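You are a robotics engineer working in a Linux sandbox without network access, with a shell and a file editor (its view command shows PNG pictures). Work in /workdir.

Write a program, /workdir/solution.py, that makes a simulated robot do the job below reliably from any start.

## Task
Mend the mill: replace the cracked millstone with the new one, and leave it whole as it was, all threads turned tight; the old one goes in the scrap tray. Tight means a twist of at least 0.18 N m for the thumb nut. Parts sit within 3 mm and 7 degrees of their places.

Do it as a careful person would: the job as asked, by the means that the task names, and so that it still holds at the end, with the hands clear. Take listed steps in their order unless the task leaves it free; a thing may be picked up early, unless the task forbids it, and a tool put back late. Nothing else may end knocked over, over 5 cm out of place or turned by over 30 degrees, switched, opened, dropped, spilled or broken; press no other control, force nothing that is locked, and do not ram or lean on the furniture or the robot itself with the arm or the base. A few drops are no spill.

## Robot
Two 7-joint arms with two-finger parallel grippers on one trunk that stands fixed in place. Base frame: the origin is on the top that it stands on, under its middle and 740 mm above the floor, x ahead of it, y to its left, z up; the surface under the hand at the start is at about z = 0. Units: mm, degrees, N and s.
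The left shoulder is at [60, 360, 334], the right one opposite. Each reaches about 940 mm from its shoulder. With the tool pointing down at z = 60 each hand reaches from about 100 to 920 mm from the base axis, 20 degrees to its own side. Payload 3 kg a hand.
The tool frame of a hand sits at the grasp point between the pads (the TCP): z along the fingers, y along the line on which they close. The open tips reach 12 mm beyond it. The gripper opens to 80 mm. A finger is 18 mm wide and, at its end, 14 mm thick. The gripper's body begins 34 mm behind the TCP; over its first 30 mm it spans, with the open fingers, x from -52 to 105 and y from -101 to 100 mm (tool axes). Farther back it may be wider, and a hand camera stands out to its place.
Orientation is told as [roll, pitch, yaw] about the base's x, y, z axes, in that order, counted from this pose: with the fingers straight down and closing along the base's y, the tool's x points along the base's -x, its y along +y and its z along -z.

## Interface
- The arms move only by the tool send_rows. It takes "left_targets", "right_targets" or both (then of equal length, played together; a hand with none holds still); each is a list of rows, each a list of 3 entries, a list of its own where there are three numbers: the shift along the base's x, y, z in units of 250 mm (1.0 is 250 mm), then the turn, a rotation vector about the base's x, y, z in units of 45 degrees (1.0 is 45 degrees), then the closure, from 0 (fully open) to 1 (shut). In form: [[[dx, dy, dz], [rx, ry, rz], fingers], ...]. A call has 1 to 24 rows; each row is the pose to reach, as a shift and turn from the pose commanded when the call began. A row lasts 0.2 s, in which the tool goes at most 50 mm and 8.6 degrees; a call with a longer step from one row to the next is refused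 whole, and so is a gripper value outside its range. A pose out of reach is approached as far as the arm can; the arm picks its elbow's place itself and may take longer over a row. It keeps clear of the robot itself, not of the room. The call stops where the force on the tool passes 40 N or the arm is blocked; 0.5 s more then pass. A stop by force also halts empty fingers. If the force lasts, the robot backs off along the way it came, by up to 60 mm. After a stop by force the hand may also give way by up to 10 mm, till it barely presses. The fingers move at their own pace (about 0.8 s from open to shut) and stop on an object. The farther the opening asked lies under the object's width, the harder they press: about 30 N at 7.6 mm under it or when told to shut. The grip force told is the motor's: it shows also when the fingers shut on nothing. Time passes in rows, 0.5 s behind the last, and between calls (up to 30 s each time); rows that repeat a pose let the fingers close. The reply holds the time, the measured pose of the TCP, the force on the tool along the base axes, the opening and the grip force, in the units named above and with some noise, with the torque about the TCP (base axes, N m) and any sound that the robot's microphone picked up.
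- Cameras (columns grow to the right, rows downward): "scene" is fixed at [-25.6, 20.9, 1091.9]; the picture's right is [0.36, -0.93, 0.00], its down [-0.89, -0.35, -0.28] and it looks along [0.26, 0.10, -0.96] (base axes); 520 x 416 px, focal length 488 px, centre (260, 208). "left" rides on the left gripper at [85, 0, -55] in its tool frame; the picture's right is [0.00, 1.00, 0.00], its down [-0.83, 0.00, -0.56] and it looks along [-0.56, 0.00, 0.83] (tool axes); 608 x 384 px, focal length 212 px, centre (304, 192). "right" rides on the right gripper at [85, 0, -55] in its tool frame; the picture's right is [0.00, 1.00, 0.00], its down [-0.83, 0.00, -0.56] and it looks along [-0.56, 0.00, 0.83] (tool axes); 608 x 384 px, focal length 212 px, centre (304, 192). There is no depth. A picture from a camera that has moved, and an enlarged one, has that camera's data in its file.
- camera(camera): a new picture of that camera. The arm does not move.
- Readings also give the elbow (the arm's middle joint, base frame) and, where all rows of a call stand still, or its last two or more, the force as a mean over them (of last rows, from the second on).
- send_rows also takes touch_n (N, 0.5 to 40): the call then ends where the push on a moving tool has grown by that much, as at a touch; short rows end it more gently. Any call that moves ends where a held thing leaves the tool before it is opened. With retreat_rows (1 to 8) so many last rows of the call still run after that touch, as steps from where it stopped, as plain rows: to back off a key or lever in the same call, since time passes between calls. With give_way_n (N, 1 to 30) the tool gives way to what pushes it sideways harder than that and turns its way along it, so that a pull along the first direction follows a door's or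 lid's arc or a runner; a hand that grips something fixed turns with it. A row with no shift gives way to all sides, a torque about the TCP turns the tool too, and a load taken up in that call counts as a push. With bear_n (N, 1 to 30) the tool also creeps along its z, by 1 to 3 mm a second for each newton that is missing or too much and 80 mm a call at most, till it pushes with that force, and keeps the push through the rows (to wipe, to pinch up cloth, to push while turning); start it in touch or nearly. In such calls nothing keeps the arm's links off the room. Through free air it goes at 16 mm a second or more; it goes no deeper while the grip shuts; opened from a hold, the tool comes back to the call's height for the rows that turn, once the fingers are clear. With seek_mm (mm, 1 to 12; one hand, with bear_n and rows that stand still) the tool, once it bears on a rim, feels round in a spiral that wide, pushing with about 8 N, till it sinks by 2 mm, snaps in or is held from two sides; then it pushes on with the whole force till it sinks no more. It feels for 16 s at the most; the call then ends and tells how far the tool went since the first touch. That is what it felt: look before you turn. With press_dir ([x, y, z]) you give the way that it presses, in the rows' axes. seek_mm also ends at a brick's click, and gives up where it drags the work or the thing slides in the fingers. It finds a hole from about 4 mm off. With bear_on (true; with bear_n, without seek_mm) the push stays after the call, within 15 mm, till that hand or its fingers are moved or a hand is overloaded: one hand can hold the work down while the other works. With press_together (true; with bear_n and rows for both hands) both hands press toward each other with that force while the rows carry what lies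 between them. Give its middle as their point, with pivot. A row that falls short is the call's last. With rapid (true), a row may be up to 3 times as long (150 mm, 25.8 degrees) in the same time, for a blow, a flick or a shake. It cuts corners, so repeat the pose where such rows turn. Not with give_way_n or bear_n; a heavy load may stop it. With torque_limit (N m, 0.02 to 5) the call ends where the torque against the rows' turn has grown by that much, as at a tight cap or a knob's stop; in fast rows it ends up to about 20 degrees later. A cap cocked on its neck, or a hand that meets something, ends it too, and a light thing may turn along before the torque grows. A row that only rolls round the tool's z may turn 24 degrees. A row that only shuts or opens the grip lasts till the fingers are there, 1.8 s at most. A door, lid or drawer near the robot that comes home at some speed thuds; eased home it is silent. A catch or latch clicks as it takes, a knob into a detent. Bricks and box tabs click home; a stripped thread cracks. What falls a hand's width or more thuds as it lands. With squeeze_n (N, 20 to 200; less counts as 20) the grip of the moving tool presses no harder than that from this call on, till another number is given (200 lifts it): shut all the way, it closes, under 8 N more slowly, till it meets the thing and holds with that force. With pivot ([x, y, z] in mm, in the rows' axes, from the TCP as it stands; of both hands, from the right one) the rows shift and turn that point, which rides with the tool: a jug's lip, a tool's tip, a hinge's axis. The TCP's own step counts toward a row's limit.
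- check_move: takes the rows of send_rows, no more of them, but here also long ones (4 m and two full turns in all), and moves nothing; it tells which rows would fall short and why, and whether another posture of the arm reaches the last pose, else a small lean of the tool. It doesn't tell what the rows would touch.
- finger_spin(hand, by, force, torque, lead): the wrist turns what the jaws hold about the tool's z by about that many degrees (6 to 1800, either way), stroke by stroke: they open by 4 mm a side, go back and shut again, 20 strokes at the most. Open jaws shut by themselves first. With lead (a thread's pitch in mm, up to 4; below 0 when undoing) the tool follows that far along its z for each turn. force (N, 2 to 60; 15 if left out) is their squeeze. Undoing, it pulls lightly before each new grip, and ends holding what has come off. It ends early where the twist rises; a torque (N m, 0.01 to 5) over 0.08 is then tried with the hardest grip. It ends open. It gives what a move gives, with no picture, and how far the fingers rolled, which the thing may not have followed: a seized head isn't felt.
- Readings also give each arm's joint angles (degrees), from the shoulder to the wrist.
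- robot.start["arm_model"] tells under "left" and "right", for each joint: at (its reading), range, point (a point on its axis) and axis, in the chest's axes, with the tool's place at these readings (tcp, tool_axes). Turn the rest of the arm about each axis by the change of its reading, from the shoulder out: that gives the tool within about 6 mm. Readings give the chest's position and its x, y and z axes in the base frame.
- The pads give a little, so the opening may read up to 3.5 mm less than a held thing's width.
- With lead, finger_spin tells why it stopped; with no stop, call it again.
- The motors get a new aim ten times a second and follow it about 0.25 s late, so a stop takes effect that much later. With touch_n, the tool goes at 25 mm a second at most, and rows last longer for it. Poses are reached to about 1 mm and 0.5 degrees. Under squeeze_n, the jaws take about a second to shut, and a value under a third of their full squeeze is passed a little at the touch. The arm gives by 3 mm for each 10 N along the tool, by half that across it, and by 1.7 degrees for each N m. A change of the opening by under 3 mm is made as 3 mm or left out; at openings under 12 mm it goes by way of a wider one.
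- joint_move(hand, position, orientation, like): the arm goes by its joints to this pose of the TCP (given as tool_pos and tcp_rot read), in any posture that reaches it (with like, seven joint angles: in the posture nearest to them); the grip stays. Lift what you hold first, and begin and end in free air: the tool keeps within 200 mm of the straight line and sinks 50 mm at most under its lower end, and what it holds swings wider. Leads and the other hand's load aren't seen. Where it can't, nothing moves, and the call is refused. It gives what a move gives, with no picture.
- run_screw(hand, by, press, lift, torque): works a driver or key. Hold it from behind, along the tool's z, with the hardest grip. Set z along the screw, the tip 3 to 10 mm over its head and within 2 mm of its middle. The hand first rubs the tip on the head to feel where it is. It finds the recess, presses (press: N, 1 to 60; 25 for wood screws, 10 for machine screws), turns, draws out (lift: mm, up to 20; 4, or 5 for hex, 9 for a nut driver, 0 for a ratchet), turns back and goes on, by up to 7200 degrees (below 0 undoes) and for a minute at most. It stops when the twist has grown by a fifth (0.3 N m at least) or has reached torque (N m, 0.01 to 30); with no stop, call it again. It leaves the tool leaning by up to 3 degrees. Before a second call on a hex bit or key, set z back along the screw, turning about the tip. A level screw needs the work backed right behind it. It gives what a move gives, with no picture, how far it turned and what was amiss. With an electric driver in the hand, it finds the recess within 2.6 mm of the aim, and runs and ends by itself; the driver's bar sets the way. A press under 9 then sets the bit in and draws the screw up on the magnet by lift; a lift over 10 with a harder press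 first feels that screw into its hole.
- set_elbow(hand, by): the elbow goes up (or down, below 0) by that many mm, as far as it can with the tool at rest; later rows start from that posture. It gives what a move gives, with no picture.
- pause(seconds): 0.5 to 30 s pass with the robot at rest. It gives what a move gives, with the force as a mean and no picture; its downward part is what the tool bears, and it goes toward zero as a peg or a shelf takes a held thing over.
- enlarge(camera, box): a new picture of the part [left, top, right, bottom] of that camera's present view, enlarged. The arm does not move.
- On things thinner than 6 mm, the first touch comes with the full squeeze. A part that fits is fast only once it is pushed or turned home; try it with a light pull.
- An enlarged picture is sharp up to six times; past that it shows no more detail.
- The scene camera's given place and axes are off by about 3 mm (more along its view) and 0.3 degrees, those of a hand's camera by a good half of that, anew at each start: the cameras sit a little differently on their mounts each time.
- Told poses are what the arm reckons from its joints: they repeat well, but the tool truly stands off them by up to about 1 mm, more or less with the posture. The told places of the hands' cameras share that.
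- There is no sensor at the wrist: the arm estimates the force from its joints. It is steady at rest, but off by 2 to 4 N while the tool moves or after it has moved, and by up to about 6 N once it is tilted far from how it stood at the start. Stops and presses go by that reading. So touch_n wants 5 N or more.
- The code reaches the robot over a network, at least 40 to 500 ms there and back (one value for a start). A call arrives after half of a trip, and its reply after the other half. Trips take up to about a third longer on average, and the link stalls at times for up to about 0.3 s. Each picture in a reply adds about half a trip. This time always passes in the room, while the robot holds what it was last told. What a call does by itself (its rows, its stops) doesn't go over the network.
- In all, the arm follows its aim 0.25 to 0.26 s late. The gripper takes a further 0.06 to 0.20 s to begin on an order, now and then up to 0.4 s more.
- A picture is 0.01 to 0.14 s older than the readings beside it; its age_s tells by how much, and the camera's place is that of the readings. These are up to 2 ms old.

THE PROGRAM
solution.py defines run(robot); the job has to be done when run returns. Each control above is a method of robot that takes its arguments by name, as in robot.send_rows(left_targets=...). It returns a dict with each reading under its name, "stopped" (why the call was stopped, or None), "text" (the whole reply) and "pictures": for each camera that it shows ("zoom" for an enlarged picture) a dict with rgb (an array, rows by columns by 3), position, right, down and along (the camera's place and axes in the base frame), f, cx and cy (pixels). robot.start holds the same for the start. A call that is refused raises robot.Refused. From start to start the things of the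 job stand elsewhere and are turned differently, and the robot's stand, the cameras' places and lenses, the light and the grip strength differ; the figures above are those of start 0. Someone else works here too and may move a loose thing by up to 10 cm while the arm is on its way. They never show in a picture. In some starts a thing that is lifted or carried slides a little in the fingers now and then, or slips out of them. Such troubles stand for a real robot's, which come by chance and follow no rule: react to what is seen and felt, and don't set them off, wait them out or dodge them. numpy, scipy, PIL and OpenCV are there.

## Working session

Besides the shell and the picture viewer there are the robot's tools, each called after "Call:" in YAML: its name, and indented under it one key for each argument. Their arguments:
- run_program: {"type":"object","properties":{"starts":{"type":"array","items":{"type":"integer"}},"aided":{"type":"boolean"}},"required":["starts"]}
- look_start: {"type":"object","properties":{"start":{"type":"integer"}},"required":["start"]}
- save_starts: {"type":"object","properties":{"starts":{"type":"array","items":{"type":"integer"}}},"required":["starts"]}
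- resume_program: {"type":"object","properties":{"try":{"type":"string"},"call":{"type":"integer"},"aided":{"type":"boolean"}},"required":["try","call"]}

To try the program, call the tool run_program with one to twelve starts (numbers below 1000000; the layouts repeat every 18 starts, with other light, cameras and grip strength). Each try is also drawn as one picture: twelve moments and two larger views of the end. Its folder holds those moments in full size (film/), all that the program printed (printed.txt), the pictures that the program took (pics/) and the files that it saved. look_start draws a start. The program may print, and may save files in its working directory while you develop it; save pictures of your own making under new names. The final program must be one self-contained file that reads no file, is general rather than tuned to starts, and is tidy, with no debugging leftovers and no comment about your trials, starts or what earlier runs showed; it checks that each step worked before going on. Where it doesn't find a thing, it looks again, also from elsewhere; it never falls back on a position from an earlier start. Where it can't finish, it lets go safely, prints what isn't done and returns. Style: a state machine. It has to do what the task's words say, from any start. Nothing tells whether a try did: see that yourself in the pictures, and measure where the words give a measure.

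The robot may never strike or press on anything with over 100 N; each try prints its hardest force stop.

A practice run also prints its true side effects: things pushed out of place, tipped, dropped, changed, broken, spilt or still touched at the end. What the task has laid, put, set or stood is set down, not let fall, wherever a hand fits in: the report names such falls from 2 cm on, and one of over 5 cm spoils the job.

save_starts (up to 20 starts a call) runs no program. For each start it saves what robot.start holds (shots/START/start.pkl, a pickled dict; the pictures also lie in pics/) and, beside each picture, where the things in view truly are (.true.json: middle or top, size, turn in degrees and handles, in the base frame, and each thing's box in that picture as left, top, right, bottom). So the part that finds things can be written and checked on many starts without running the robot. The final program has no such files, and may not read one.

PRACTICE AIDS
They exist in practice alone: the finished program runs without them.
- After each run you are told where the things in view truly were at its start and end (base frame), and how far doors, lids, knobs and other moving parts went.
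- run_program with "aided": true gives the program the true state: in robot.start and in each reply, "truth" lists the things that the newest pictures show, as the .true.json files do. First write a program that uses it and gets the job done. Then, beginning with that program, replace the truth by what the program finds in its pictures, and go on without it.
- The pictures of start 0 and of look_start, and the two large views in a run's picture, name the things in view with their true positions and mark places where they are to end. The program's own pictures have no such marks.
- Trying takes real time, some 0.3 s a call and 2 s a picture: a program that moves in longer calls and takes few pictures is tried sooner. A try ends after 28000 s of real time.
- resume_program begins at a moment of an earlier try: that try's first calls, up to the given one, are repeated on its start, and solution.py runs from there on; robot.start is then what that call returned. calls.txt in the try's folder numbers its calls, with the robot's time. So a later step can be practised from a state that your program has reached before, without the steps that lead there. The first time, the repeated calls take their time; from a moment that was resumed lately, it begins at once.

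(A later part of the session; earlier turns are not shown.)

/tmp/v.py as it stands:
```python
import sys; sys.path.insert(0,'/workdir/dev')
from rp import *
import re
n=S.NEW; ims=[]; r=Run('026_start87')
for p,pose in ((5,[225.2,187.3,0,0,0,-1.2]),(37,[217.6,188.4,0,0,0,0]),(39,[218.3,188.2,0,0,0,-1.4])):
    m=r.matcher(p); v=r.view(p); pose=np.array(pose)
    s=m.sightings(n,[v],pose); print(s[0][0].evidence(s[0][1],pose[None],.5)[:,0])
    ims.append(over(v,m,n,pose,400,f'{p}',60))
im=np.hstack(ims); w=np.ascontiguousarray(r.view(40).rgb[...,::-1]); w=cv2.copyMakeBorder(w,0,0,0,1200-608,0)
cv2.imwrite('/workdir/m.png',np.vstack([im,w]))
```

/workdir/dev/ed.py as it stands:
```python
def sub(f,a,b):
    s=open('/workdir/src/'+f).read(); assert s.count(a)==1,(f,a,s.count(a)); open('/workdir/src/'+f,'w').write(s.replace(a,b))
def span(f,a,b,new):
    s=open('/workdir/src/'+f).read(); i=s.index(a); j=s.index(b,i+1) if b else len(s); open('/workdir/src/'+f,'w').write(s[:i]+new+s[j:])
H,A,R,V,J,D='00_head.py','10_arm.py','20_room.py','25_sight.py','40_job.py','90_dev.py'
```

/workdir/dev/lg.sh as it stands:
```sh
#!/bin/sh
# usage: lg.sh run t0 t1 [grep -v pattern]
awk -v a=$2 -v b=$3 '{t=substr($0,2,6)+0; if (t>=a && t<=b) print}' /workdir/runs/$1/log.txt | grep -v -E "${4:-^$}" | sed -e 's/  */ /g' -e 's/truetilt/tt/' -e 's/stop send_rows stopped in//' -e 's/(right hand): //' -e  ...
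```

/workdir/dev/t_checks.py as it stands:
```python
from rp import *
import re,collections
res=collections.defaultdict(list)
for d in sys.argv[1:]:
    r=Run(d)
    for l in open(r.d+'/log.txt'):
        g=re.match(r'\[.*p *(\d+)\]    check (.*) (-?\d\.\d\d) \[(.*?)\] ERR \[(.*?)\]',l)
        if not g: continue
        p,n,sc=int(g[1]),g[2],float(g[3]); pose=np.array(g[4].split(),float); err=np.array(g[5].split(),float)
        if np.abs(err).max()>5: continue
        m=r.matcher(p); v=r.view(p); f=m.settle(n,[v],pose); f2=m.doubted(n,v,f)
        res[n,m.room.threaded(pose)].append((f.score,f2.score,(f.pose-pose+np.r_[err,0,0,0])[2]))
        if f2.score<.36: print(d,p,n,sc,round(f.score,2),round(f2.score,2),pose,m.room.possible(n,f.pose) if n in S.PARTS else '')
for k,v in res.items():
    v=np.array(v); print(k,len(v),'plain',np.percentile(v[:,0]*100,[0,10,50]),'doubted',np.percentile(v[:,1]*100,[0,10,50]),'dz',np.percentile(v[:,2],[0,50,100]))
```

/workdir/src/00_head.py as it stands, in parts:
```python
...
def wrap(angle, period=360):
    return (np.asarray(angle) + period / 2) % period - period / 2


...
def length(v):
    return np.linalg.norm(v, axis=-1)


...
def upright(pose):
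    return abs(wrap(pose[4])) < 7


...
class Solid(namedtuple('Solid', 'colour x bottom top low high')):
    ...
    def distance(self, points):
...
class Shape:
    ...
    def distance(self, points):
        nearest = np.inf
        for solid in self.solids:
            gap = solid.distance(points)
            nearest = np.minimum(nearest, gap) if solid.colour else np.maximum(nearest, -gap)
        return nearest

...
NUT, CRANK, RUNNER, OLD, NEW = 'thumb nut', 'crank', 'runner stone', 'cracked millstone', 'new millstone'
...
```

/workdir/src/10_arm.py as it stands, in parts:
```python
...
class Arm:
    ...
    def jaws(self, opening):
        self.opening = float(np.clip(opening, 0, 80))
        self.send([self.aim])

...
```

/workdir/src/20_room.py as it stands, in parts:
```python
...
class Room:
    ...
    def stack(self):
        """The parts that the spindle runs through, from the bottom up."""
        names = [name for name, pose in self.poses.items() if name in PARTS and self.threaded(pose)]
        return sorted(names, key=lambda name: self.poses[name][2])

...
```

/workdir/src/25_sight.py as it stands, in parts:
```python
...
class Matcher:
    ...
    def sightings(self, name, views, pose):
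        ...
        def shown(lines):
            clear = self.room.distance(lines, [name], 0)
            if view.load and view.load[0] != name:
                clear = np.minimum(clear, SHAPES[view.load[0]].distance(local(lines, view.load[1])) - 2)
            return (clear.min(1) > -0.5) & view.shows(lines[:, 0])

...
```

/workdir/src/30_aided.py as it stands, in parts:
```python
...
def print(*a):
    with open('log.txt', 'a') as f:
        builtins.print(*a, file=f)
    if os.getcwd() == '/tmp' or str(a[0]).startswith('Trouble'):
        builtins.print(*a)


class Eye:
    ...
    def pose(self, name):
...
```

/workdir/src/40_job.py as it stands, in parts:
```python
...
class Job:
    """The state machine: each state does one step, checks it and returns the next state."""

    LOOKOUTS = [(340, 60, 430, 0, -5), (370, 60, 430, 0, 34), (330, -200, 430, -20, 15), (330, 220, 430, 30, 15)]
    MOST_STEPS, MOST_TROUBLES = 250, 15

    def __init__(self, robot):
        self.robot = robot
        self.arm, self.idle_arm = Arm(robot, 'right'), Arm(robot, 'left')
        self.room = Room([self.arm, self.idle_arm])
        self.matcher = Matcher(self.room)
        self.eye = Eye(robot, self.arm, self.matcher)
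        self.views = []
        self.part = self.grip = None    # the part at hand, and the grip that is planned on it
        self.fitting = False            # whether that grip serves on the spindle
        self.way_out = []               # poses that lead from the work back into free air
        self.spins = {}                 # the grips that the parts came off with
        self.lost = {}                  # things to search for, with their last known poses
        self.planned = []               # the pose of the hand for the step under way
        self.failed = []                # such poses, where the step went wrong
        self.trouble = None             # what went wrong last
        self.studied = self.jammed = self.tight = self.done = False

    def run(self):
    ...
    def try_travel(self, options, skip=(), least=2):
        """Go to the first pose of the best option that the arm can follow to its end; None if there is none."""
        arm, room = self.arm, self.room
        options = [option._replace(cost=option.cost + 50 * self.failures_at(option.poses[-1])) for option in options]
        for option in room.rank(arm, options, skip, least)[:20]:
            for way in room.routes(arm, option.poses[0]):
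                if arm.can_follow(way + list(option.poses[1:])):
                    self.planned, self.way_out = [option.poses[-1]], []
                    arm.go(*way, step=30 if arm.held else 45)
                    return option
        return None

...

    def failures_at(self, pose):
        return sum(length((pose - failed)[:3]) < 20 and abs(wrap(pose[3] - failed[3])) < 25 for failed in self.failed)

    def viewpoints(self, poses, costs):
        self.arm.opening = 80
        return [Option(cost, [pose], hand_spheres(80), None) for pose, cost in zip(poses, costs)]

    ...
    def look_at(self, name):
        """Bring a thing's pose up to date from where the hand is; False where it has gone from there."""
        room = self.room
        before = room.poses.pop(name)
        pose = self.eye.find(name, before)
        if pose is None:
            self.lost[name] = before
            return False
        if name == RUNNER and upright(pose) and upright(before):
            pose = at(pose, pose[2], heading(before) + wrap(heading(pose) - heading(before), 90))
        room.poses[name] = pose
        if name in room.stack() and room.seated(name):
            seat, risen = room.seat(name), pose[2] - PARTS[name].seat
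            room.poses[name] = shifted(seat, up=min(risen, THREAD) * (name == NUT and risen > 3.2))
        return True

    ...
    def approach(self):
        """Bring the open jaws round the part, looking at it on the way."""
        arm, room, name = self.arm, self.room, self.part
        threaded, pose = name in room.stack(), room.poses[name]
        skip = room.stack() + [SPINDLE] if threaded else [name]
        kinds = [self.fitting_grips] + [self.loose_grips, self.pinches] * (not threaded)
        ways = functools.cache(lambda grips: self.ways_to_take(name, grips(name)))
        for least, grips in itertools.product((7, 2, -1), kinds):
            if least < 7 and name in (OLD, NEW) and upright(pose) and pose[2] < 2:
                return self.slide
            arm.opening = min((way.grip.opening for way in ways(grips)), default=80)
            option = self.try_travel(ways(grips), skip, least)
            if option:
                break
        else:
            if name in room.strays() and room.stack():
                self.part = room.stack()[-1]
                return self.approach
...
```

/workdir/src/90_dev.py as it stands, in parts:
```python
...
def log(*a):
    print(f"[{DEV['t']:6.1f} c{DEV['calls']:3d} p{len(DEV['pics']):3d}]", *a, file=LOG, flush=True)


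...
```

View /workdir/m.png

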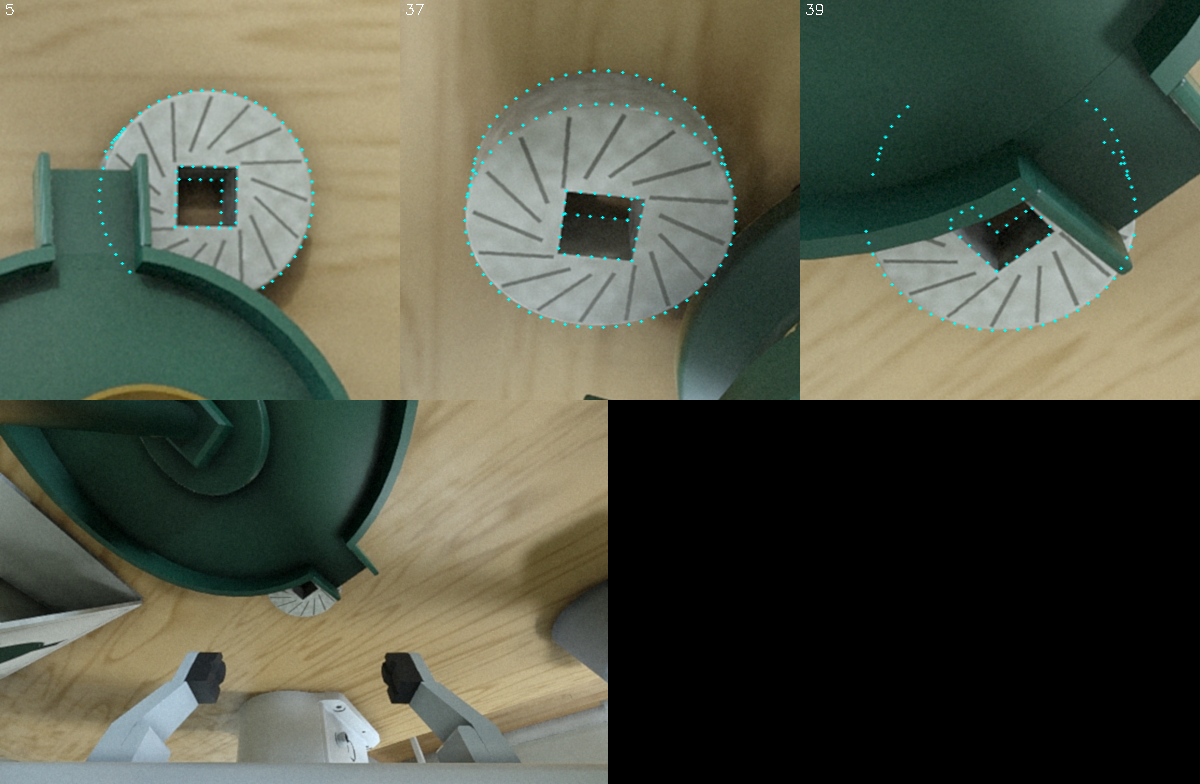

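```bash
cd /workdir; PYTHONPATH=dev python - <<'E'
from ed import *
sub(V,"""            clear = self.room.distance(lines, [name], 0)
""","""            clear = self.room.distance(lines, [name], 8) - np.minimum(8, length(lines - lines[:, :1]) / 25)
""")
sub(J,"""        options = [option._replace(cost=option.cost + 50 * self.failures_at(option.poses[-1])) for option in options]
""","""        options = [option._replace(cost=option.cost + 50 * self.failures_like(option.poses)) for option in options]
""")
sub(J,"self.planned, self.way_out = [option.poses[-1]], []","self.planned, self.way_out = [option.poses], []")
span(J,"    def failures_at(self, pose):","    def viewpoints(",'''    def failures_like(self, poses):
        """How many steps went wrong that began or ended about as these poses do."""
        return sum(any(length((poses[k] - failed[k])[:3]) < 20 and abs(wrap(poses[k][3] - failed[k][3])) < 25 for k in (0, -1))
                   for failed in self.failed)

''')
sub(J,"""        self.planned = []               # the pose of the hand for the step under way
        self.failed = []                # such poses, where the step went wrong
""","""        self.planned = []               # the hand's poses for the step under way, if there is one
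        self.failed = []                # those of the steps that went wrong
""")
sub(J,"""            self.lost[name] = before
            return False
""","""            self.lost[name] = before
            self.failed += self.planned
            return False
""")
E
sed -n '/def failures_like/,/def back_out/p' src/40_job.py
cd dev; python /tmp/v.py; (timeout 560 python t_hunt.py 025_start44:10:28 025_start64:10:27 025_start65:29:29 > /tmp/h1.txt 2>&1 &) ; timeout 560 python t_checks.py 024_start27 024_start38 024_start41 024_start47 024_start48 024_start51 024_start54 024_start56 024_start57 026_start44 026_start62 2>&1 | tail -30; sleep 20; cat /tmp/h1.txt
```

```text
    def failures_like(self, poses):
        """How many steps went wrong that began or ended about as these poses do."""
        return sum(any(length((poses[k] - failed[k])[:3]) < 20 and abs(wrap(poses[k][3] - failed[k][3])) < 25 for k in (0, -1))
                   for failed in self.failed)

    def viewpoints(self, poses, costs):
        self.arm.opening = 80
        return [Option(cost, [pose], hand_spheres(80), None) for pose, cost in zip(poses, costs)]

    def back_out(self, **options):
[59.  74.  14.1 26. ]
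[ 96.1 126.   27.2  53. ]
[27.8 41.   7.9 16. ]
024_start54 53 thumb nut 0.35 0.34 0.34 [443.9 -48.1   0.  287.9  -0.    0. ] True
('scrap tray', np.False_) 34 plain [49.8 59.9 63.8] doubted [49.8 57.3 61.8] dz [-0. -0.  0.]
('new millstone', np.False_) 42 plain [37.5 53.8 62.1] doubted [37.5 53.8 62.1] dz [-0. -0.  0.]
('thumb nut', np.True_) 23 plain [41.8 44.3 52.9] doubted [41.8 43.3 52.5] dz [-0.9  0.   1.4]
('thumb nut', np.False_) 33 plain [34.5 42.9 51.1] doubted [34.5 42.9 51.1] dz [-0.  0.  0.]
('crank', np.True_) 27 plain [53.9 56.2 58.9] doubted [50.7 52.9 55.6] dz [0.8 1.2 1.6]
('crank', np.False_) 42 plain [45.2 48.7 55. ] doubted [45.2 48.7 55. ] dz [-0. -0.  0.]
('runner stone', np.True_) 22 plain [63.5 63.7 66.5] doubted [52.7 53.7 55.7] dz [-0.6 -0.   0.4]
('runner stone', np.False_) 58 plain [57.4 60.  66.2] doubted [57.4 60.  66.2] dz [-0.5 -0.5 -0.5]
('cracked millstone', np.True_) 15 plain [61.4 67.5 69.7] doubted [61.4 67.5 69.7] dz [-1.9 -1.  -0.1]
('cracked millstone', np.False_) 27 plain [58.6 63.6 66.6] doubted [58.6 63.6 66.6] dz [-3.9 -2.  -1.5]
('new millstone', np.True_) 11 plain [58.8 59.2 65.3] doubted [58.8 59.2 65.3] dz [-2.3 -0.9 -0. ]
start44 11 thumb  WHOLE vis 1 tt90  | *0.38 *0.35 0.08 | 0.09 0.09 0.09 7s
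    12 old 0.12 new 0.45 err 0 tilt 82/90 2s
    13 old 0.12 new 0.48 err 1 tilt 82/90 2s
    14 old 0.14 new 0.48 err 1 tilt 83/90 2s
    15 old 0.15 new 0.45 err 1 tilt 82/90 2s
    16 old 0.13 new 0.47 err 1 tilt 83/90 2s
    17 old 0.15 new 0.47 err 0 tilt 83/90 2s
start44 21 thumb  WHOLE vis 0 tt90 0.06 | 0.05 0.01 0.00 | 0.09 0.05 0.05 7s
start44 25 thumb  WHOLE vis 1 tt90  | *0.36 *0.24 0.09 | 0.09 0.09 0.06 6s
    26 old 0.14 new 0.43 err 2 tilt 94/90 2s
    27 old 0.14 new 0.43 err 1 tilt 94/90 2s
    28 old 0.15 new 0.41 err 1 tilt 95/90 2s
start64 11 thumb  WHOLE vis 1 tt90 0.00 | *0.31 *0.16 0.08 | 0.10 0.05 0.05 5s
    12 old 0.12 new 0.25 err 9 tilt 98/90 2s
    13 old 0.19 new 0.27 err 3 tilt 78/90 3s
    14 old 0.15 new 0.28 err 2 tilt 78/90 3s
    15 old 0.12 new 0.27 err 1 tilt 78/90 3s
    16 old 0.15 new 0.29 err 2 tilt 78/90 2s
    17 old 0.18 new 0.28 err 5 tilt 81/90 3s
    18 old 0.15 new 0.26 err 1 tilt 78/90 3s
```

```bash
cd /workdir; PYTHONPATH=dev python - <<'E'
from ed import *
sub(J,"if least < 7 and name in (OLD, NEW) and upright(pose) and pose[2] < 2:\n","if least < 7 and name in (OLD, NEW) and upright(pose) and pose[2] < 2 and self.slides < self.MOST_SLIDES:\n                self.slides += 1\n")
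sub(J,"MOST_STEPS, MOST_TROUBLES = 250, 15","MOST_STEPS, MOST_TROUBLES, MOST_SLIDES = 250, 15, 6")
sub(J,"        self.trouble = None             # what went wrong last\n","        self.trouble = None             # what went wrong last\n        self.slides = 0\n")
E
cat > src/96_slip.py <<'E'


def hook(job):
    rng = np.random.default_rng(int(job.robot.start['pictures']['scene']['rgb'].sum()) + SEED)
    carries = sorted(rng.permutation(8)[:DROPS])
    plan = {int(k): float(rng.uniform(15, 420)) for k in carries}
    log('PLAN', plan)
    job.MOST_STEPS = 130
    arm, state = job.arm, dict(n=-1, way=0., held=None, seen=set())
    plain, lift = arm.send, job.lift

    def counted():
        key = (job.part, job.part in job.room.stack())
        state['n'] = -1
        if key not in state['seen']:
            state['seen'].add(key)
            state['n'] = {(NUT, True): 0, (CRANK, True): 1, (RUNNER, True): 2, (OLD, True): 3, (NEW, False): 4, (RUNNER, False): 5, (CRANK, False): 6, (NUT, False): 7}.get(key, -1)
        state['way'] = 0.
        return lift()
    job.lift = counted

    def send(poses, **options):
        if arm.held and state['n'] in plan and not options:
            run = state['way'] + np.cumsum(length(np.diff(np.vstack([arm.aim, poses])[:, :3], axis=0)))
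            state['way'] = run[-1]
            if run[-1] > plan[state['n']]:
                k = int(np.argmax(run > plan.pop(state['n'])))
                plain(poses[:k + 1])
                log('DROP', arm.held, arm.pose)
                print('drop', arm.held, np.round(arm.pose[:3]), end='; ')
                arm.jaws(arm.width + 20)
                arm.jaws(0)
        return plain(poses, **options)
    arm.send = send


SEED, DROPS = 0, 3
E
./build.sh 00_head.py 10_arm.py 20_room.py 25_sight.py 40_job.py 90_dev.py 96_slip.py; grep -l Traceback runs/02[456]*/log.txt
```

```text
(no output)
```

Call:
run_program:
  starts: [87,88,89,90,91,92,93,94,96,99,101,102]
  aided: true

```text
start 87: the program ran to its end; ended at 1331 s after 556 calls; force stops 0; side effects: none; picture: runs/027_start87/film.png
truly, at the start (base frame, mm): new millstone middle [218.0, 188.0, 8.0], turned -91.0 degrees; runner stone middle [310.0, 150.0, 107.0], turned -90.0 degrees; mill crank middle [310.0, 111.0, 142.0], turned -90.0 degrees; thumb nut middle [310.0, 150.0, 145.0], turned -90.0 degrees; cracked millstone middle [310.0, 150.0, 72.0], turned -90.0 degrees; leaflet middle [440.0, 484.0, 133.0], turned -105.0 degrees
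truly, at the end (base frame, mm): new millstone middle [309.0, 150.0, 72.0], turned 0.0 degrees; runner stone middle [309.0, 149.0, 107.0], turned -89.0 degrees; mill crank middle [383.0, -7.0, 22.0], turned -109.0 degrees; thumb nut middle [370.0, 86.0, 11.0], turned -19.0 degrees; cracked millstone middle [197.0, -100.0, 12.0], turned -153.0 degrees; scrap tray top [194.0, -96.0, 4.0], turned -127.0 degrees; scrap tray middle [194.0, -96.0, 15.0], turned -127.0 degrees; poppy seed mill middle [297.0, 149.0, 75.0], turned -90.0 degrees
drop thumb nut [346.  89. 204.]; drop crank [387.  18. 133.]; Not done: the crank is not on the mill; the thumb nut is not on the mill; the nut is not tight.  Last trouble: the crank slipped out of the fingers.
done False t=1331 pics 182 gap 361 ['149:set_aside:the thumb nut slipped out ', '195:set_aside:the crank slipped out of t']

start 88: the program ran to its end; ended at 732 s after 508 calls; force stops 0; side effects: none; picture: runs/027_start88/film.png
truly, at the start (base frame, mm): new millstone middle [347.0, 50.0, 8.0], turned -95.0 degrees; runner stone middle [310.0, 150.0, 107.0], turned -90.0 degrees; mill crank middle [310.0, 111.0, 142.0], turned -90.0 degrees; thumb nut middle [310.0, 150.0, 145.0], turned -90.0 degrees; cracked millstone middle [310.0, 150.0, 72.0], turned -90.0 degrees; scrap tray top [201.0, -86.0, 4.0], turned -92.0 degrees; leaflet middle [545.0, 448.0, 133.0], turned -94.0 degrees; poppy seed mill middle [298.0, 150.0, 75.0], turned -90.0 degrees
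truly, at the end (base frame, mm): new millstone middle [310.0, 150.0, 72.0], turned -90.0 degrees; runner stone middle [310.0, 150.0, 107.0], turned 91.0 degrees; mill crank middle [311.0, 110.0, 140.0], turned -89.0 degrees; thumb nut middle [90.0, 81.0, 15.0], turned 158.0 degrees; cracked millstone middle [199.0, -87.0, 12.0], turned -164.0 degrees; scrap tray top [201.0, -86.0, 4.0], turned -92.0 degrees; scrap tray middle [201.0, -86.0, 15.0], turned -92.0 degrees; poppy seed mill middle [298.0, 150.0, 75.0], turned -90.0 degrees
drop crank [ 456. -104.   89.]; drop runner stone [292. 205. 240.]; drop thumb nut [240. 136. 170.]; Not done: the thumb nut is not on the mill; the nut is not tight.  Last trouble: the thumb nut slipped out of the fingers.
done False t=732 pics 153 gap 368 ['141:set_aside:the crank slipped out of t', '167:set_aside:the runner stone slipped o', '219:lift:the new millstone slipped out o', '283:lift:the runner stone slipped out of', '390:fit:the thumb nut slipped out of the']

start 89: the program ran to its end; ended at 525 s after 319 calls; force stops 0; side effects: none; picture: runs/027_start89/film.png
truly, at the start (base frame, mm): new millstone middle [259.0, 240.0, 8.0], turned 120.0 degrees; runner stone middle [360.0, 100.0, 107.0], turned -90.0 degrees; mill crank middle [360.0, 61.0, 142.0], turned -90.0 degrees; thumb nut middle [360.0, 100.0, 145.0], turned -90.0 degrees; cracked millstone middle [360.0, 100.0, 72.0], turned -90.0 degrees; leaflet middle [509.0, 436.0, 133.0], turned -82.0 degrees
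truly, at the end (base frame, mm): new millstone middle [360.0, 100.0, 72.0], turned 88.0 degrees; runner stone middle [360.0, 100.0, 106.0], turned 180.0 degrees; mill crank middle [360.0, 61.0, 142.0], turned -91.0 degrees; thumb nut middle [360.0, 100.0, 145.0], turned -142.0 degrees; cracked millstone middle [251.0, -133.0, 12.0], turned -22.0 degrees; scrap tray top [255.0, -132.0, 4.0], turned -101.0 degrees; scrap tray middle [255.0, -132.0, 15.0], turned -101.0 degrees; poppy seed mill middle [348.0, 100.0, 75.0], turned -90.0 degrees
drop cracked millstone [331. -88. 146.]; drop runner stone [ 490. -126.  240.]; drop crank [360.  99. 176.]; done True t=524 pics 68 gap 449 ['192:scrap:the cracked millstone slipped ', '274:fit:the runner stone slipped out of ', '327:fit:the crank slipped out of the fin']

start 90: the program ran to its end; ended at 525 s after 314 calls; force stops 0; side effects: none; picture: runs/027_start90/film.png
truly, at the start (base frame, mm): new millstone middle [283.0, 387.0, 8.0], turned 24.0 degrees; runner stone middle [360.0, 100.0, 107.0], turned -90.0 degrees; mill crank middle [360.0, 61.0, 142.0], turned -90.0 degrees; thumb nut middle [360.0, 100.0, 145.0], turned -90.0 degrees; cracked millstone middle [360.0, 100.0, 72.0], turned -90.0 degrees; scrap tray top [243.0, -90.0, 4.0], turned -70.0 degrees; leaflet middle [600.0, 467.0, 133.0], turned -86.0 degrees; poppy seed mill middle [348.0, 100.0, 75.0], turned -90.0 degrees
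truly, at the end (base frame, mm): new millstone middle [360.0, 100.0, 72.0], turned 0.0 degrees; runner stone middle [360.0, 101.0, 106.0], turned -180.0 degrees; mill crank middle [360.0, 62.0, 142.0], turned -91.0 degrees; thumb nut middle [360.0, 100.0, 145.0], turned -88.0 degrees; cracked millstone middle [239.0, -95.0, 12.0], turned 83.0 degrees; scrap tray top [243.0, -90.0, 4.0], turned -70.0 degrees; scrap tray middle [243.0, -90.0, 15.0], turned -70.0 degrees; poppy seed mill middle [348.0, 100.0, 75.0], turned -90.0 degrees
drop cracked millstone [299. -50. 140.]; drop runner stone [527.  66. 239.]; drop crank [360. 100. 188.]; done True t=524 pics 68 gap 473 ['185:scrap:the cracked millstone slipped ', '291:fit:the runner stone slipped out of ', '352:fit:the crank slipped out of the fin', '375:fit:the thumb nut slipped out of the']

start 91: the program ran to its end; ended at 567 s after 302 calls; force stops 0; side effects: none; picture: runs/027_start91/film.png
truly, at the start (base frame, mm): new millstone middle [275.0, 295.0, 8.0], turned -44.0 degrees; runner stone middle [260.0, 150.0, 107.0], turned -90.0 degrees; mill crank middle [260.0, 111.0, 142.0], turned -90.0 degrees; thumb nut middle [260.0, 150.0, 145.0], turned -90.0 degrees; cracked millstone middle [260.0, 150.0, 72.0], turned -90.0 degrees; scrap tray top [259.0, -119.0, 4.0], turned -90.0 degrees; leaflet middle [547.0, 327.0, 133.0], turned -91.0 degrees; poppy seed mill middle [248.0, 150.0, 75.0], turned -90.0 degrees
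truly, at the end (base frame, mm): new millstone middle [260.0, 150.0, 72.0], turned -1.0 degrees; runner stone middle [260.0, 150.0, 106.0], turned 90.0 degrees; mill crank middle [259.0, 111.0, 142.0], turned -91.0 degrees; thumb nut middle [260.0, 150.0, 145.0], turned -116.0 degrees; cracked millstone middle [255.0, -122.0, 12.0], turned -139.0 degrees; scrap tray top [259.0, -119.0, 4.0], turned -90.0 degrees; scrap tray middle [259.0, -119.0, 15.0], turned -90.0 degrees
drop runner stone [147.  67. 239.]; drop new millstone [278. 320.  34.]; drop thumb nut [372.  24.  70.]; done True t=566 pics 64 gap 392 ['188:set_aside:the runner stone slipped o', '256:set_aside:the new millstone slipped ', '374:lift:the thumb nut slipped out of th']

start 92: the program ran to its end; ended at 740 s after 403 calls; force stops 0; side effects: none; picture: runs/027_start92/film.png
truly, at the start (base frame, mm): new millstone middle [349.0, 362.0, 8.0], turned -109.0 degrees; runner stone middle [310.0, 150.0, 107.0], turned -90.0 degrees; mill crank middle [310.0, 111.0, 142.0], turned -90.0 degrees; thumb nut middle [310.0, 150.0, 145.0], turned -90.0 degrees; cracked millstone middle [310.0, 150.0, 72.0], turned -90.0 degrees; scrap tray top [156.0, -96.0, 4.0], turned -104.0 degrees; leaflet middle [575.0, 378.0, 133.0], turned -79.0 degrees
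truly, at the end (base frame, mm): new millstone middle [310.0, 150.0, 72.0], turned -91.0 degrees; runner stone middle [310.0, 150.0, 106.0], turned -90.0 degrees; mill crank middle [310.0, 111.0, 142.0], turned -91.0 degrees; thumb nut middle [310.0, 150.0, 145.0], turned -101.0 degrees; cracked millstone middle [152.0, -96.0, 12.0], turned 94.0 degrees; scrap tray top [156.0, -96.0, 4.0], turned -104.0 degrees; scrap tray middle [156.0, -96.0, 15.0], turned -104.0 degrees
drop thumb nut [311. 150. 209.]; drop cracked millstone [290. 102. 186.]; drop thumb nut [375. 217. 110.]; done True t=740 pics 95 gap 413 ['147:lift:the thumb nut slipped out of th', '230:lift:the crank slipped out of the fi', '277:set_aside:the runner stone slipped o', '304:scrap:the cracked millstone slipped ', '445:lift:the crank slipped out of the fi', '532:set_aside:the thumb nut slipped out ']

start 93: the program ran to its end; ended at 544 s after 309 calls; force stops 0; side effects: none; picture: runs/027_start93/film.png
truly, at the start (base frame, mm): new millstone middle [436.0, 79.0, 8.0], turned -119.0 degrees; runner stone middle [325.0, 99.0, 107.0], turned -135.0 degrees; mill crank middle [298.0, 71.0, 142.0], turned -135.0 degrees; thumb nut middle [325.0, 99.0, 145.0], turned -135.0 degrees; cracked millstone middle [325.0, 99.0, 72.0], turned -135.0 degrees; leaflet middle [672.0, 251.0, 133.0], turned -122.0 degrees; poppy seed mill middle [317.0, 108.0, 75.0], turned -135.0 degrees; scrap tray middle [251.0, -70.0, 15.0], turned -147.0 degrees
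truly, at the end (base frame, mm): new millstone middle [325.0, 99.0, 72.0], turned -136.0 degrees; runner stone middle [325.0, 99.0, 106.0], turned -135.0 degrees; mill crank middle [297.0, 72.0, 142.0], turned -137.0 degrees; thumb nut middle [325.0, 99.0, 145.0], turned -130.0 degrees; cracked millstone middle [252.0, -75.0, 12.0], turned -75.0 degrees; scrap tray top [251.0, -70.0, 4.0], turned -147.0 degrees; scrap tray middle [251.0, -70.0, 15.0], turned -147.0 degrees; poppy seed mill middle [317.0, 108.0, 75.0], turned -135.0 degrees
drop crank [285. 128. 180.]; drop new millstone [437.   2. 100.]; drop crank [126.  58. 147.]; done True t=543 pics 68 gap 108 ['152:set_aside:the crank slipped out of t', '241:set_aside:the new millstone slipped ', '324:set_aside:the crank slipped out of t']

start 94: the program ran to its end; ended at 565 s after 296 calls; force stops 0; side effects: none; picture: runs/027_start94/film.png
truly, at the start (base frame, mm): new millstone middle [289.0, 137.0, 8.0], turned -145.0 degrees; runner stone middle [360.0, 0.0, 107.0], turned -90.0 degrees; mill crank middle [360.0, -39.0, 142.0], turned -90.0 degrees; thumb nut middle [360.0, 0.0, 145.0], turned -90.0 degrees; scrap tray top [437.0, -177.0, 4.0], turned -108.0 degrees; leaflet middle [492.0, 354.0, 133.0], turned -78.0 degrees; scrap tray middle [437.0, -177.0, 15.0], turned -108.0 degrees
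truly, at the end (base frame, mm): new millstone middle [360.0, 0.0, 72.0], turned 180.0 degrees; runner stone middle [360.0, 0.0, 106.0], turned -180.0 degrees; mill crank middle [360.0, -38.0, 142.0], turned -91.0 degrees; thumb nut middle [360.0, 0.0, 145.0], turned -51.0 degrees; cracked millstone middle [430.0, -179.0, 12.0], turned -177.0 degrees; scrap tray top [437.0, -177.0, 4.0], turned -108.0 degrees; scrap tray middle [437.0, -177.0, 15.0], turned -108.0 degrees; poppy seed mill middle [348.0, 0.0, 75.0], turned -90.0 degrees
drop thumb nut [497. -29.  36.]; drop crank [503. -64. 140.]; drop runner stone [558.  42. 240.]; done True t=565 pics 69 gap 435 ['130:set_aside:the thumb nut slipped out ', '161:set_aside:the crank slipped out of t', '244:set_aside:the runner stone slipped o']

start 96: the program ran to its end; ended at 626 s after 479 calls; force stops 0; side effects: none; picture: runs/027_start96/film.png
truly, at the start (base frame, mm): new millstone middle [285.0, 279.0, 8.0], turned -176.0 degrees; runner stone middle [210.0, 200.0, 107.0], turned -90.0 degrees; mill crank middle [210.0, 161.0, 142.0], turned -90.0 degrees; thumb nut middle [210.0, 200.0, 145.0], turned -90.0 degrees; cracked millstone middle [210.0, 200.0, 72.0], turned -90.0 degrees; scrap tray top [272.0, -111.0, 4.0], turned -104.0 degrees; leaflet middle [498.0, 404.0, 133.0], turned -92.0 degrees
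truly, at the end (base frame, mm): new millstone middle [502.0, 70.0, 8.0], turned -86.0 degrees; runner stone middle [159.0, 38.0, 27.0], turned -76.0 degrees; mill crank middle [405.0, 27.0, 22.0], turned -76.0 degrees; thumb nut middle [293.0, 52.0, 11.0], turned -110.0 degrees; cracked millstone middle [270.0, -111.0, 12.0], turned 66.0 degrees; scrap tray top [272.0, -111.0, 4.0], turned -104.0 degrees; scrap tray middle [272.0, -111.0, 15.0], turned -104.0 degrees; poppy seed mill middle [198.0, 200.0, 75.0], turned -90.0 degrees; leaflet middle [498.0, 404.0, 133.0], turned -92.0 degrees
drop thumb nut [293.  53.  82.]; Not done: the new millstone is not on the mill; the runner stone is not on the mill; the crank is not on the mill; the thumb nut is not on the mill; the nut is not tight.  Last trouble: the thumb nut slipped out of the fingers.
done False t=626 pics 106 gap 292 ['33:study_mill:the right hand did not get', '141:set_aside:the thumb nut slipped out ']

start 99: the program ran to its end; ended at 473 s after 265 calls; force stops 0; side effects: none; picture: runs/027_start99/film.png
truly, at the start (base frame, mm): new millstone middle [279.0, 247.0, 8.0], turned 121.0 degrees; runner stone middle [360.0, 0.0, 107.0], turned -90.0 degrees; mill crank middle [360.0, -39.0, 142.0], turned -90.0 degrees; thumb nut middle [360.0, 0.0, 145.0], turned -90.0 degrees; cracked millstone middle [360.0, 0.0, 72.0], turned -90.0 degrees; scrap tray top [358.0, -335.0, 4.0], turned -118.0 degrees; leaflet middle [547.0, 363.0, 133.0], turned -108.0 degrees
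truly, at the end (base frame, mm): new millstone middle [360.0, 0.0, 72.0], turned 90.0 degrees; runner stone middle [360.0, 0.0, 106.0], turned -180.0 degrees; mill crank middle [361.0, -39.0, 142.0], turned -90.0 degrees; thumb nut middle [360.0, 0.0, 145.0], turned -111.0 degrees; cracked millstone middle [355.0, -333.0, 12.0], turned -168.0 degrees; scrap tray top [358.0, -335.0, 4.0], turned -118.0 degrees; scrap tray middle [358.0, -335.0, 15.0], turned -118.0 degrees; poppy seed mill middle [348.0, 0.0, 75.0], turned -90.0 degrees
drop crank [527. -35.  33.]; drop runner stone [164.  42. 120.]; drop new millstone [282. 247. 129.]; done True t=472 pics 54 gap 478 ['154:set_aside:the crank slipped out of t', '186:set_aside:the runner stone slipped o', '242:fit:the new millstone slipped out of']

start 101: the program ran to its end; ended at 466 s after 308 calls; force stops 0; side effects: mill nut is still touched; mill nut was dropped, not set down; mill crank was dropped, not set down; pressed on partition with the arm or base; picture: runs/027_start101/film.png
truly, at the start (base frame, mm): new millstone middle [184.0, 103.0, 8.0], turned -18.0 degrees; runner stone middle [219.0, -7.0, 107.0], turned -135.0 degrees; mill crank middle [192.0, -35.0, 142.0], turned -135.0 degrees; thumb nut middle [219.0, -7.0, 145.0], turned -135.0 degrees; cracked millstone middle [219.0, -7.0, 72.0], turned -135.0 degrees; scrap tray top [118.0, -210.0, 4.0], turned -108.0 degrees; leaflet middle [605.0, 151.0, 133.0], turned -136.0 degrees
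truly, at the end (base frame, mm): new millstone middle [219.0, -7.0, 72.0], turned -45.0 degrees; runner stone middle [219.0, -8.0, 107.0], turned -135.0 degrees; mill crank middle [191.0, -36.0, 140.0], turned -135.0 degrees; thumb nut middle [400.0, -77.0, 325.0], turned -160.0 degrees; cracked millstone middle [126.0, -190.0, 12.0], turned -134.0 degrees; scrap tray top [119.0, -209.0, 4.0], turned -108.0 degrees; poppy seed mill middle [211.0, 2.0, 75.0], turned -135.0 degrees; leaflet middle [605.0, 151.0, 133.0], turned -136.0 degrees; scrap tray middle [119.0, -209.0, 15.0], turned -108.0 degrees
drop thumb nut [227. -11. 208.]; drop crank [324. -85. 150.]; drop thumb nut [380. -51. 260.]; Not done: the thumb nut is not on the mill; the nut is not tight.  Last trouble: the right hand did not get through: stopped in row 2 (right hand): the arm was blocked (forearm on something outside); the commanded pose is now the measured one.
done False t=466 pics 73 gap 100 ['121:set_aside:the thumb nut slipped out ', '268:fit:the crank slipped out of the fin', '297:set_aside:the right hand did not get', '304:set_aside:the right hand did not get', '366:set_aside:the thumb nut slipped out ', '442:set_aside:the right hand did not get']

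start 102: the program ran to its end; ended at 473 s after 279 calls; force stops 0; side effects: none; picture: runs/027_start102/film.png
truly, at the start (base frame, mm): new millstone middle [206.0, 210.0, 8.0], turned -46.0 degrees; runner stone middle [310.0, 50.0, 107.0], turned -90.0 degrees; mill crank middle [310.0, 11.0, 142.0], turned -90.0 degrees; thumb nut middle [310.0, 50.0, 145.0], turned -90.0 degrees; cracked millstone middle [310.0, 50.0, 72.0], turned -90.0 degrees; scrap tray top [361.0, -248.0, 4.0], turned -99.0 degrees; leaflet middle [560.0, 278.0, 133.0], turned -102.0 degrees; poppy seed mill middle [298.0, 50.0, 75.0], turned -90.0 degrees; scrap tray middle [361.0, -248.0, 15.0], turned -99.0 degrees
truly, at the end (base frame, mm): new millstone middle [310.0, 50.0, 72.0], turned -2.0 degrees; runner stone middle [310.0, 50.0, 106.0], turned -89.0 degrees; mill crank middle [310.0, 11.0, 142.0], turned -90.0 degrees; thumb nut middle [310.0, 50.0, 145.0], turned -108.0 degrees; cracked millstone middle [357.0, -248.0, 12.0], turned -148.0 degrees; scrap tray top [361.0, -248.0, 4.0], turned -99.0 degrees; scrap tray middle [361.0, -248.0, 15.0], turned -99.0 degrees; poppy seed mill middle [298.0, 50.0, 75.0], turned -90.0 degrees
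drop crank [ 484. -142.   56.]; drop cracked millstone [317.  27. 194.]; done True t=472 pics 63 gap 456 ['122:set_aside:the thumb nut slipped out ', '151:set_aside:the crank slipped out of t', '200:scrap:the cracked millstone slipped ', '255:lift:the new millstone slipped out o']
```

```bash
cd /workdir/dev; ./lg.sh 027_start96 20 45 "sweep" | head -12; echo ...; t=$(grep "APPROACH new" ../runs/027_start96/log.txt | head -1 | cut -c2-7); ./lg.sh 027_start96 $t 2000 "sweep|elbow" | head -48
```

```text
[ 28.1 c 13 p 5] elbow gap 514 [ 117.1 -212.9 620.1] [ 61.5 14.4 14.2 118.7 -4.8 47.4 83.6]
[ 28.1 c 13 p 5] travel of 9 () cost 0 [209.3 203.7 215 -4.8] NoneType
[ 32.8 c 16 p 6] elbow gap 411 [ 219.9 -138.9 514.2] [ 40.4 46.5 51.3 82.7 -31.9 102 9.7]
[ 32.8 c 16 p 6] TROUBLE the right hand did not get through: it fell short
[ 32.8 c 16 p 6] RECOVER None 
[ 35.2 c 18 p 6] elbow gap 392 [ 239 -146.2 504 ] [ 34.5 51.5 65.3 78.5 -38.7 111.5 14.2]
[ 35.2 c 18 p 6] STUDY_MILL None 
[ 39.0 c 20 p 6] travel of 9 () cost 5 [209.3 203.7 215 -4.8] NoneType
[ 42.7 c 23 p 7] elbow gap 350 [ 281 -177.9 491 ] [ 24.3 54 64.3 86.8 -23.6 94.6 47.4]
[ 43.5 c 24 p 7] travel of 9 () cost 62 [209.3 203.7 215 45.2 35 0 ] NoneType
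...
[ 219.5 c135 p 24] check cracked 0.69 [ 269.9 -110.6 2 66.9 0 0.2] ERR [-0.1 0.4 -2 ] yaw 1.1 tt 0
[ 219.5 c135 p 24] APPROACH new fitting
[ 219.5 c135 p 24] travel of 58 (7,) None
[ 224.2 c137 p 24] travel of 348 (7,) cost 5 [285.8 282.3 17.5 30 20 0 ] Grip
[ 224.2 c138 p 25] check new 0.58 [283.3 279.4 0 0 0 6.3] ERR [-1.7 0.4 0 ] yaw 2.3 tt 0
[ 227.4 c141 p 26] check new 0.49 [283.1 278.9 0 0 0 0.1] ERR [-1.9 -0.1 0 ] yaw -3.9 tt 0
[ 229.2 c142 p 26] APPROACH new 
[ 229.2 c142 p 26] travel of 58 (7,) None
[ 231.7 c144 p 26] travel of 348 (7,) cost 4 [284.4 280.1 17.5 30 20 0 ] Grip
[ 231.7 c145 p 27] check new 0.57 [283.6 279.3 0 0 0 4.9] ERR [-1.4 0.3 0 ] yaw 0.9 tt 0
[ 234.9 c148 p 28] check new 0.51 [283.2 278.7 0 0 0 4.4] ERR [-1.8 -0.3 0 ] yaw 0.4 tt 0
[ 234.9 c148 p 28] LIFT new 
[ 239.3 c151 p 29] in_fingers new 0.57 [ 1.4 0 17.5 -25.1 20 58 ] -> [ 0.5 -0.3 19 -25.6 19.8 58 ] ERR [-0.4 0.7 -1.5] yaw 0.5 tt 0
[ 239.3 c151 p 29] SET_ASIDE new 
[ 242.5 c153 p 29] travel of 600 () cost 292 [252.7 333.9 19 45.1 19.8 0 ] Grip
[ 245.7 c155 p 29]  row 7 touch [252.8 333.9 17.4] 57.2
[ 248.5 c159 p 30] check new 0.51 [251.7 333.2 0 19.6 0 1.3] ERR [-1.3 0.2 0 ] yaw 1.9 tt 0
[ 248.5 c159 p 30] APPROACH new 
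[ 248.5 c159 p 30] travel of 63 (7,) None
[ 251.7 c161 p 30] travel of 378 (7,) cost 5 [252.9 333.9 17.5 30 20 0 ] Grip
[ 251.7 c162 p 31] check new 0.51 [251.7 333.4 0 19.6 0 0.6] ERR [-1.3 0.4 0 ] yaw 1.2 tt 0
[ 255.7 c166 p 32] check new 0.41 [251.2 333 0 19.6 0 2.6] ERR [-1.8] yaw 3.2 tt 0
[ 255.7 c166 p 32] LIFT new 
[ 259.8 c169 p 33] in_fingers new 0.53 [ 1.4 0 17.5 -9.8 20 58 ] -> [ 0 -0.1 19.1 -10.8 19.7 58 ] ERR [-0.6 0.7 -1.9] yaw 0.3 tt 0
[ 259.8 c169 p 33] SET_ASIDE new 
[ 262.8 c171 p 33] travel of 600 () cost 284 [252.3 333.5 19.1 45.1 19.7 0 ] Grip
[ 265.8 c173 p 33]  row 7 touch [251.8 333.5 17.5] 56.6
[ 267.6 c176 p 34] check new 0.54 [251.1 333.2 0 34.2 0 2.2] ERR [-1.9 0.2 0 ] yaw 2.4 tt 0
[ 267.6 c176 p 34] APPROACH new 
[ 267.6 c176 p 34] travel of 63 (7,) None
[ 270.9 c178 p 34] travel of 378 (7,) cost 5 [252.3 333.9 17.5 30 20 0 ] Grip
[ 270.9 c179 p 35] check new 0.51 [251.1 333.3 0 34.2 0 1.7] ERR [-1.9 0.3 0 ] yaw 1.8 tt 0
[ 274.2 c182 p 36] check new 0.45 [250.7 332.9 0 34.2 0 3 ] ERR [-2.3 -0.1 0 ] yaw 3.1 tt 0
[ 274.2 c182 p 36] LIFT new 
[ 278.3 c185 p 37] in_fingers new 0.53 [ 1.4 0 17.5 5.8 20 58 ] -> [ 0.5 -0.4 19.2 4.5 20 58 ] ERR [-0.8 0 -1.6] yaw 0.7 tt 0
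[ 278.3 c185 p 37] SET_ASIDE new 
[ 281.4 c187 p 37] travel of 600 () cost 282 [252.6 333.9 19.2 45.1 20 0 ] Grip
[ 285.3 c190 p 37]  row 6 touch [253.7 333.4 17.7] 57.2
[ 287.7 c193 p 38] check new 0.53 [252.6 333 0 49.4 0 0.3] ERR [-1.4] yaw 1.7 tt 0
[ 287.7 c193 p 38] APPROACH new 
[ 287.7 c193 p 38] travel of 63 (7,) None
[ 290.8 c195 p 38] travel of 378 (7,) cost 5 [253.8 333.7 17.5 30 20 0 ] Grip
[ 290.8 c196 p 39] check new 0.50 [252.8 332.7 0 49.4 0 0.1] ERR [-1.2 -0.3 0 ] yaw 1.5 tt 0
[ 294.2 c199 p 40] check new 0.45 [252.2 332.6 0 49.4 0 1.9] ERR [-1.8 -0.4 0 ] yaw 3.3 tt 0
[ 294.2 c199 p 40] LIFT new 
[ 298.3 c202 p 41] in_fingers new 0.54 [ 1.4 0 17.5 19.5 20 58 ] -> [ 0.7 -0.5 19.3 18.8 19.6 58 ] ERR [-0.4 0.5 -1.8] yaw 0.9 tt 0
[ 298.3 c202 p 41] SET_ASIDE new 
[ 301.3 c204 p 41] travel of 600 () cost 279 [252.7 334 19.3 45.1 19.6 0 ] Grip
```

```bash
cd /workdir/dev; ./lg.sh 027_start101 268 310 "sweep|check|identify|in_fing" | head -40; echo ...;  ./lg.sh 027_start101 420 470 "sweep|check|identify|in_fing" | head -30; grep "   table" ../runs/027_start101/log.txt
```

```text
[ 269.7 c177 p 37] SEARCH crank 
[ 272.7 c179 p 37] travel of 141 () cost -2 [352.4 -55.7 250 46.2 34 0 ] NoneType
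[ 272.7 c181 p 39] hunt crank 0.63 [324 -85.6 0 220.3] ERR [ 0.1 -0.7 0 ] yaw 0.3 tt 0
[ 272.7 c181 p 39] APPROACH crank 
[ 272.7 c181 p 39] travel of 6 (7,) None
[ 286.1 c183 p 39] travel of 548 (7,) cost 91 [ 264.5 -139.2 29.6 -10 50 0 ] Grip
[ 287.3 c185 p 40] elbow gap 115 [ 273.8 -390.9 578 ] [-25.4 30.8 50.3 148.7 7.6 52.4 32.7]
[ 289.2 c186 p 40] elbow gap 101 [ 294.9 -390 559 ] [-21.6 35.3 45.5 147.4 4.7 48.9 33.3]
[ 289.2 c187 p 41] LIFT crank 
[ 291.1 c188 p 41] elbow gap 101 [ 294.9 -390 559 ] [-21.7 35.2 45.5 147.4 4.7 48.9 33.4]
[ 293.1 c190 p 42] SET_ASIDE crank 
[ 295.9 c192 p 42] travel of 600 () cost 57 [ 289.9 -201.8 29.6 5.7 50 0 ] Grip
[ 297.1 c193 p 42] elbow gap 101 [ 281.1 -404 571.1] [-26.5 32.2 45.9 144 -8.7 62.9 27.2]
[ 297.1 c193 p 42]  row 2 the arm was blocked (forearm on something outside)[ 290.5 -201.4 48.5] 20.8
[ 297.1 c193 p 42] TROUBLE the right hand did not get through: stopped in row 2 the arm was blocked (forearm on something outside)
[ 297.1 c193 p 42] RECOVER crank 
[ 298.3 c194 p 42] SET_ASIDE crank 
[ 300.6 c196 p 42] travel of 600 () cost 57 [ 310 -224 29.6 5.7 50 0 ] Grip
[ 304.1 c197 p 42]  row 2 the arm was blocked (forearm on something outside)[ 310.6 -225.5 54.4] 20.8
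[ 304.1 c197 p 42] TROUBLE the right hand did not get through: stopped in row 2 the arm was blocked (forearm on something outside)
[ 304.1 c197 p 42] RECOVER crank 
[ 305.3 c198 p 42] SET_ASIDE crank 
[ 307.9 c200 p 42] travel of 600 () cost 59 [ 349.6 -236.4 29.6 35.7 50 0 ] Grip
[ 308.9 c201 p 42] elbow gap 109 [ 296.2 -376.3 560 ] [-17 34.4 40.9 134 -27.4 75.4 14.4]
...
[ 420.3 c275 p 68] travel of 167 () cost 0 [405.5 -68.1 250 125.1 34 0 ] NoneType
[ 420.3 c277 p 70] hunt nut 0.50 [ 417.8 -102.8 15.2 3.2 88 0 ] ERR [-11.2 -1.8 11.2] yaw 0.2 tt 90
[ 420.3 c277 p 70] APPROACH nut 
[ 420.3 c277 p 70] travel of 0 (7,) None
[ 430.7 c279 p 70] travel of 24 (7,) cost 172 [ 430.1 -102.2 19.6 3.2 -10 0 ] Grip
[ 433.8 c283 p 72] LIFT nut 
[ 437.8 c286 p 73] SET_ASIDE nut 
[ 442.2 c288 p 73] elbow gap 100 [ 270.8 -415 578.1] [-31.7 31.1 50.8 149.4 -64.1 3.1 -6.9]
[ 442.2 c288 p 73]  row 13 the arm was blocked (forearm on something outside); the commanded pose is now [404.6 -79.8 85.2] 29.4
[ 442.2 c288 p 73] TROUBLE the right hand did not get through: stopped in row 13 the arm was blocked (forearm on something outside)
[ 442.2 c288 p 73] RECOVER nut 
[ 443.0 c289 p 73] elbow gap 101 [ 270.1 -415 578.1] [-32 31.1 51.3 149.5 -63.8 3.4 -7.2]
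[ 443.0 c289 p 73]  row 2 the arm was blocked (forearm on something outside)[403.6 -78.2 86.3] 29.4
[ 443.0 c289 p 73] TROUBLE the right hand did not get through: stopped in row 2 the arm was blocked (forearm on something outside)
[ 443.0 c289 p 73] RECOVER nut 
[ 443.9 c290 p 73] elbow gap 101 [ 270.1 -415 578.1] [-32.2 31.1 51.7 149.6 -63.6 3.5 -7.3]
[ 443.9 c290 p 73]  row 2 the arm was blocked (forearm on something outside)[403.1 -77.4 87.3] 29.4
[ 443.9 c290 p 73] TROUBLE the right hand did not get through: stopped in row 2 the arm was blocked (forearm on something outside)
[ 443.9 c290 p 73] RECOVER nut 
[ 444.7 c291 p 73] elbow gap 101 [ 269 -415.9 579 ] [-32.6 31 52.2 149.7 -63.4 3.6 -7.5]
[ 444.7 c291 p 73]  row 2 the arm was blocked[402.6 -77 88.5] 29.4
[ 444.7 c291 p 73] TROUBLE the right hand did not get through: stopped in row 2 the arm was blocked
[ 444.7 c291 p 73] RECOVER nut 
[ 445.6 c292 p 73] elbow gap 101 [ 267.1 -417.8 580 ] [-33.4 30.9 53.1 149.9 -62.9 4 -7.9]
[ 445.6 c292 p 73]  row 2 the arm was blocked[402.7 -77 90.5] 29.4
[ 445.6 c292 p 73] TROUBLE the right hand did not get through: stopped in row 2 the arm was blocked
[ 445.6 c292 p 73] RECOVER nut 
[ 446.4 c293 p 73] elbow gap 101 [ 264 -421.1 580.9] [-35.2 30.8 55.4 150.4 -61.7 4.7 -8.8]
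[ 446.4 c293 p 73]  row 2 the arm was blocked[401.2 -75.3 95.4] 29.4
[ 446.4 c293 p 73] TROUBLE the right hand did not get through: stopped in row 2 the arm was blocked
[  13.8 c  9 p  3]    table 0.46 [219.3  -4.5   0.   45.4  -0.   -0. ] 3.8s
```

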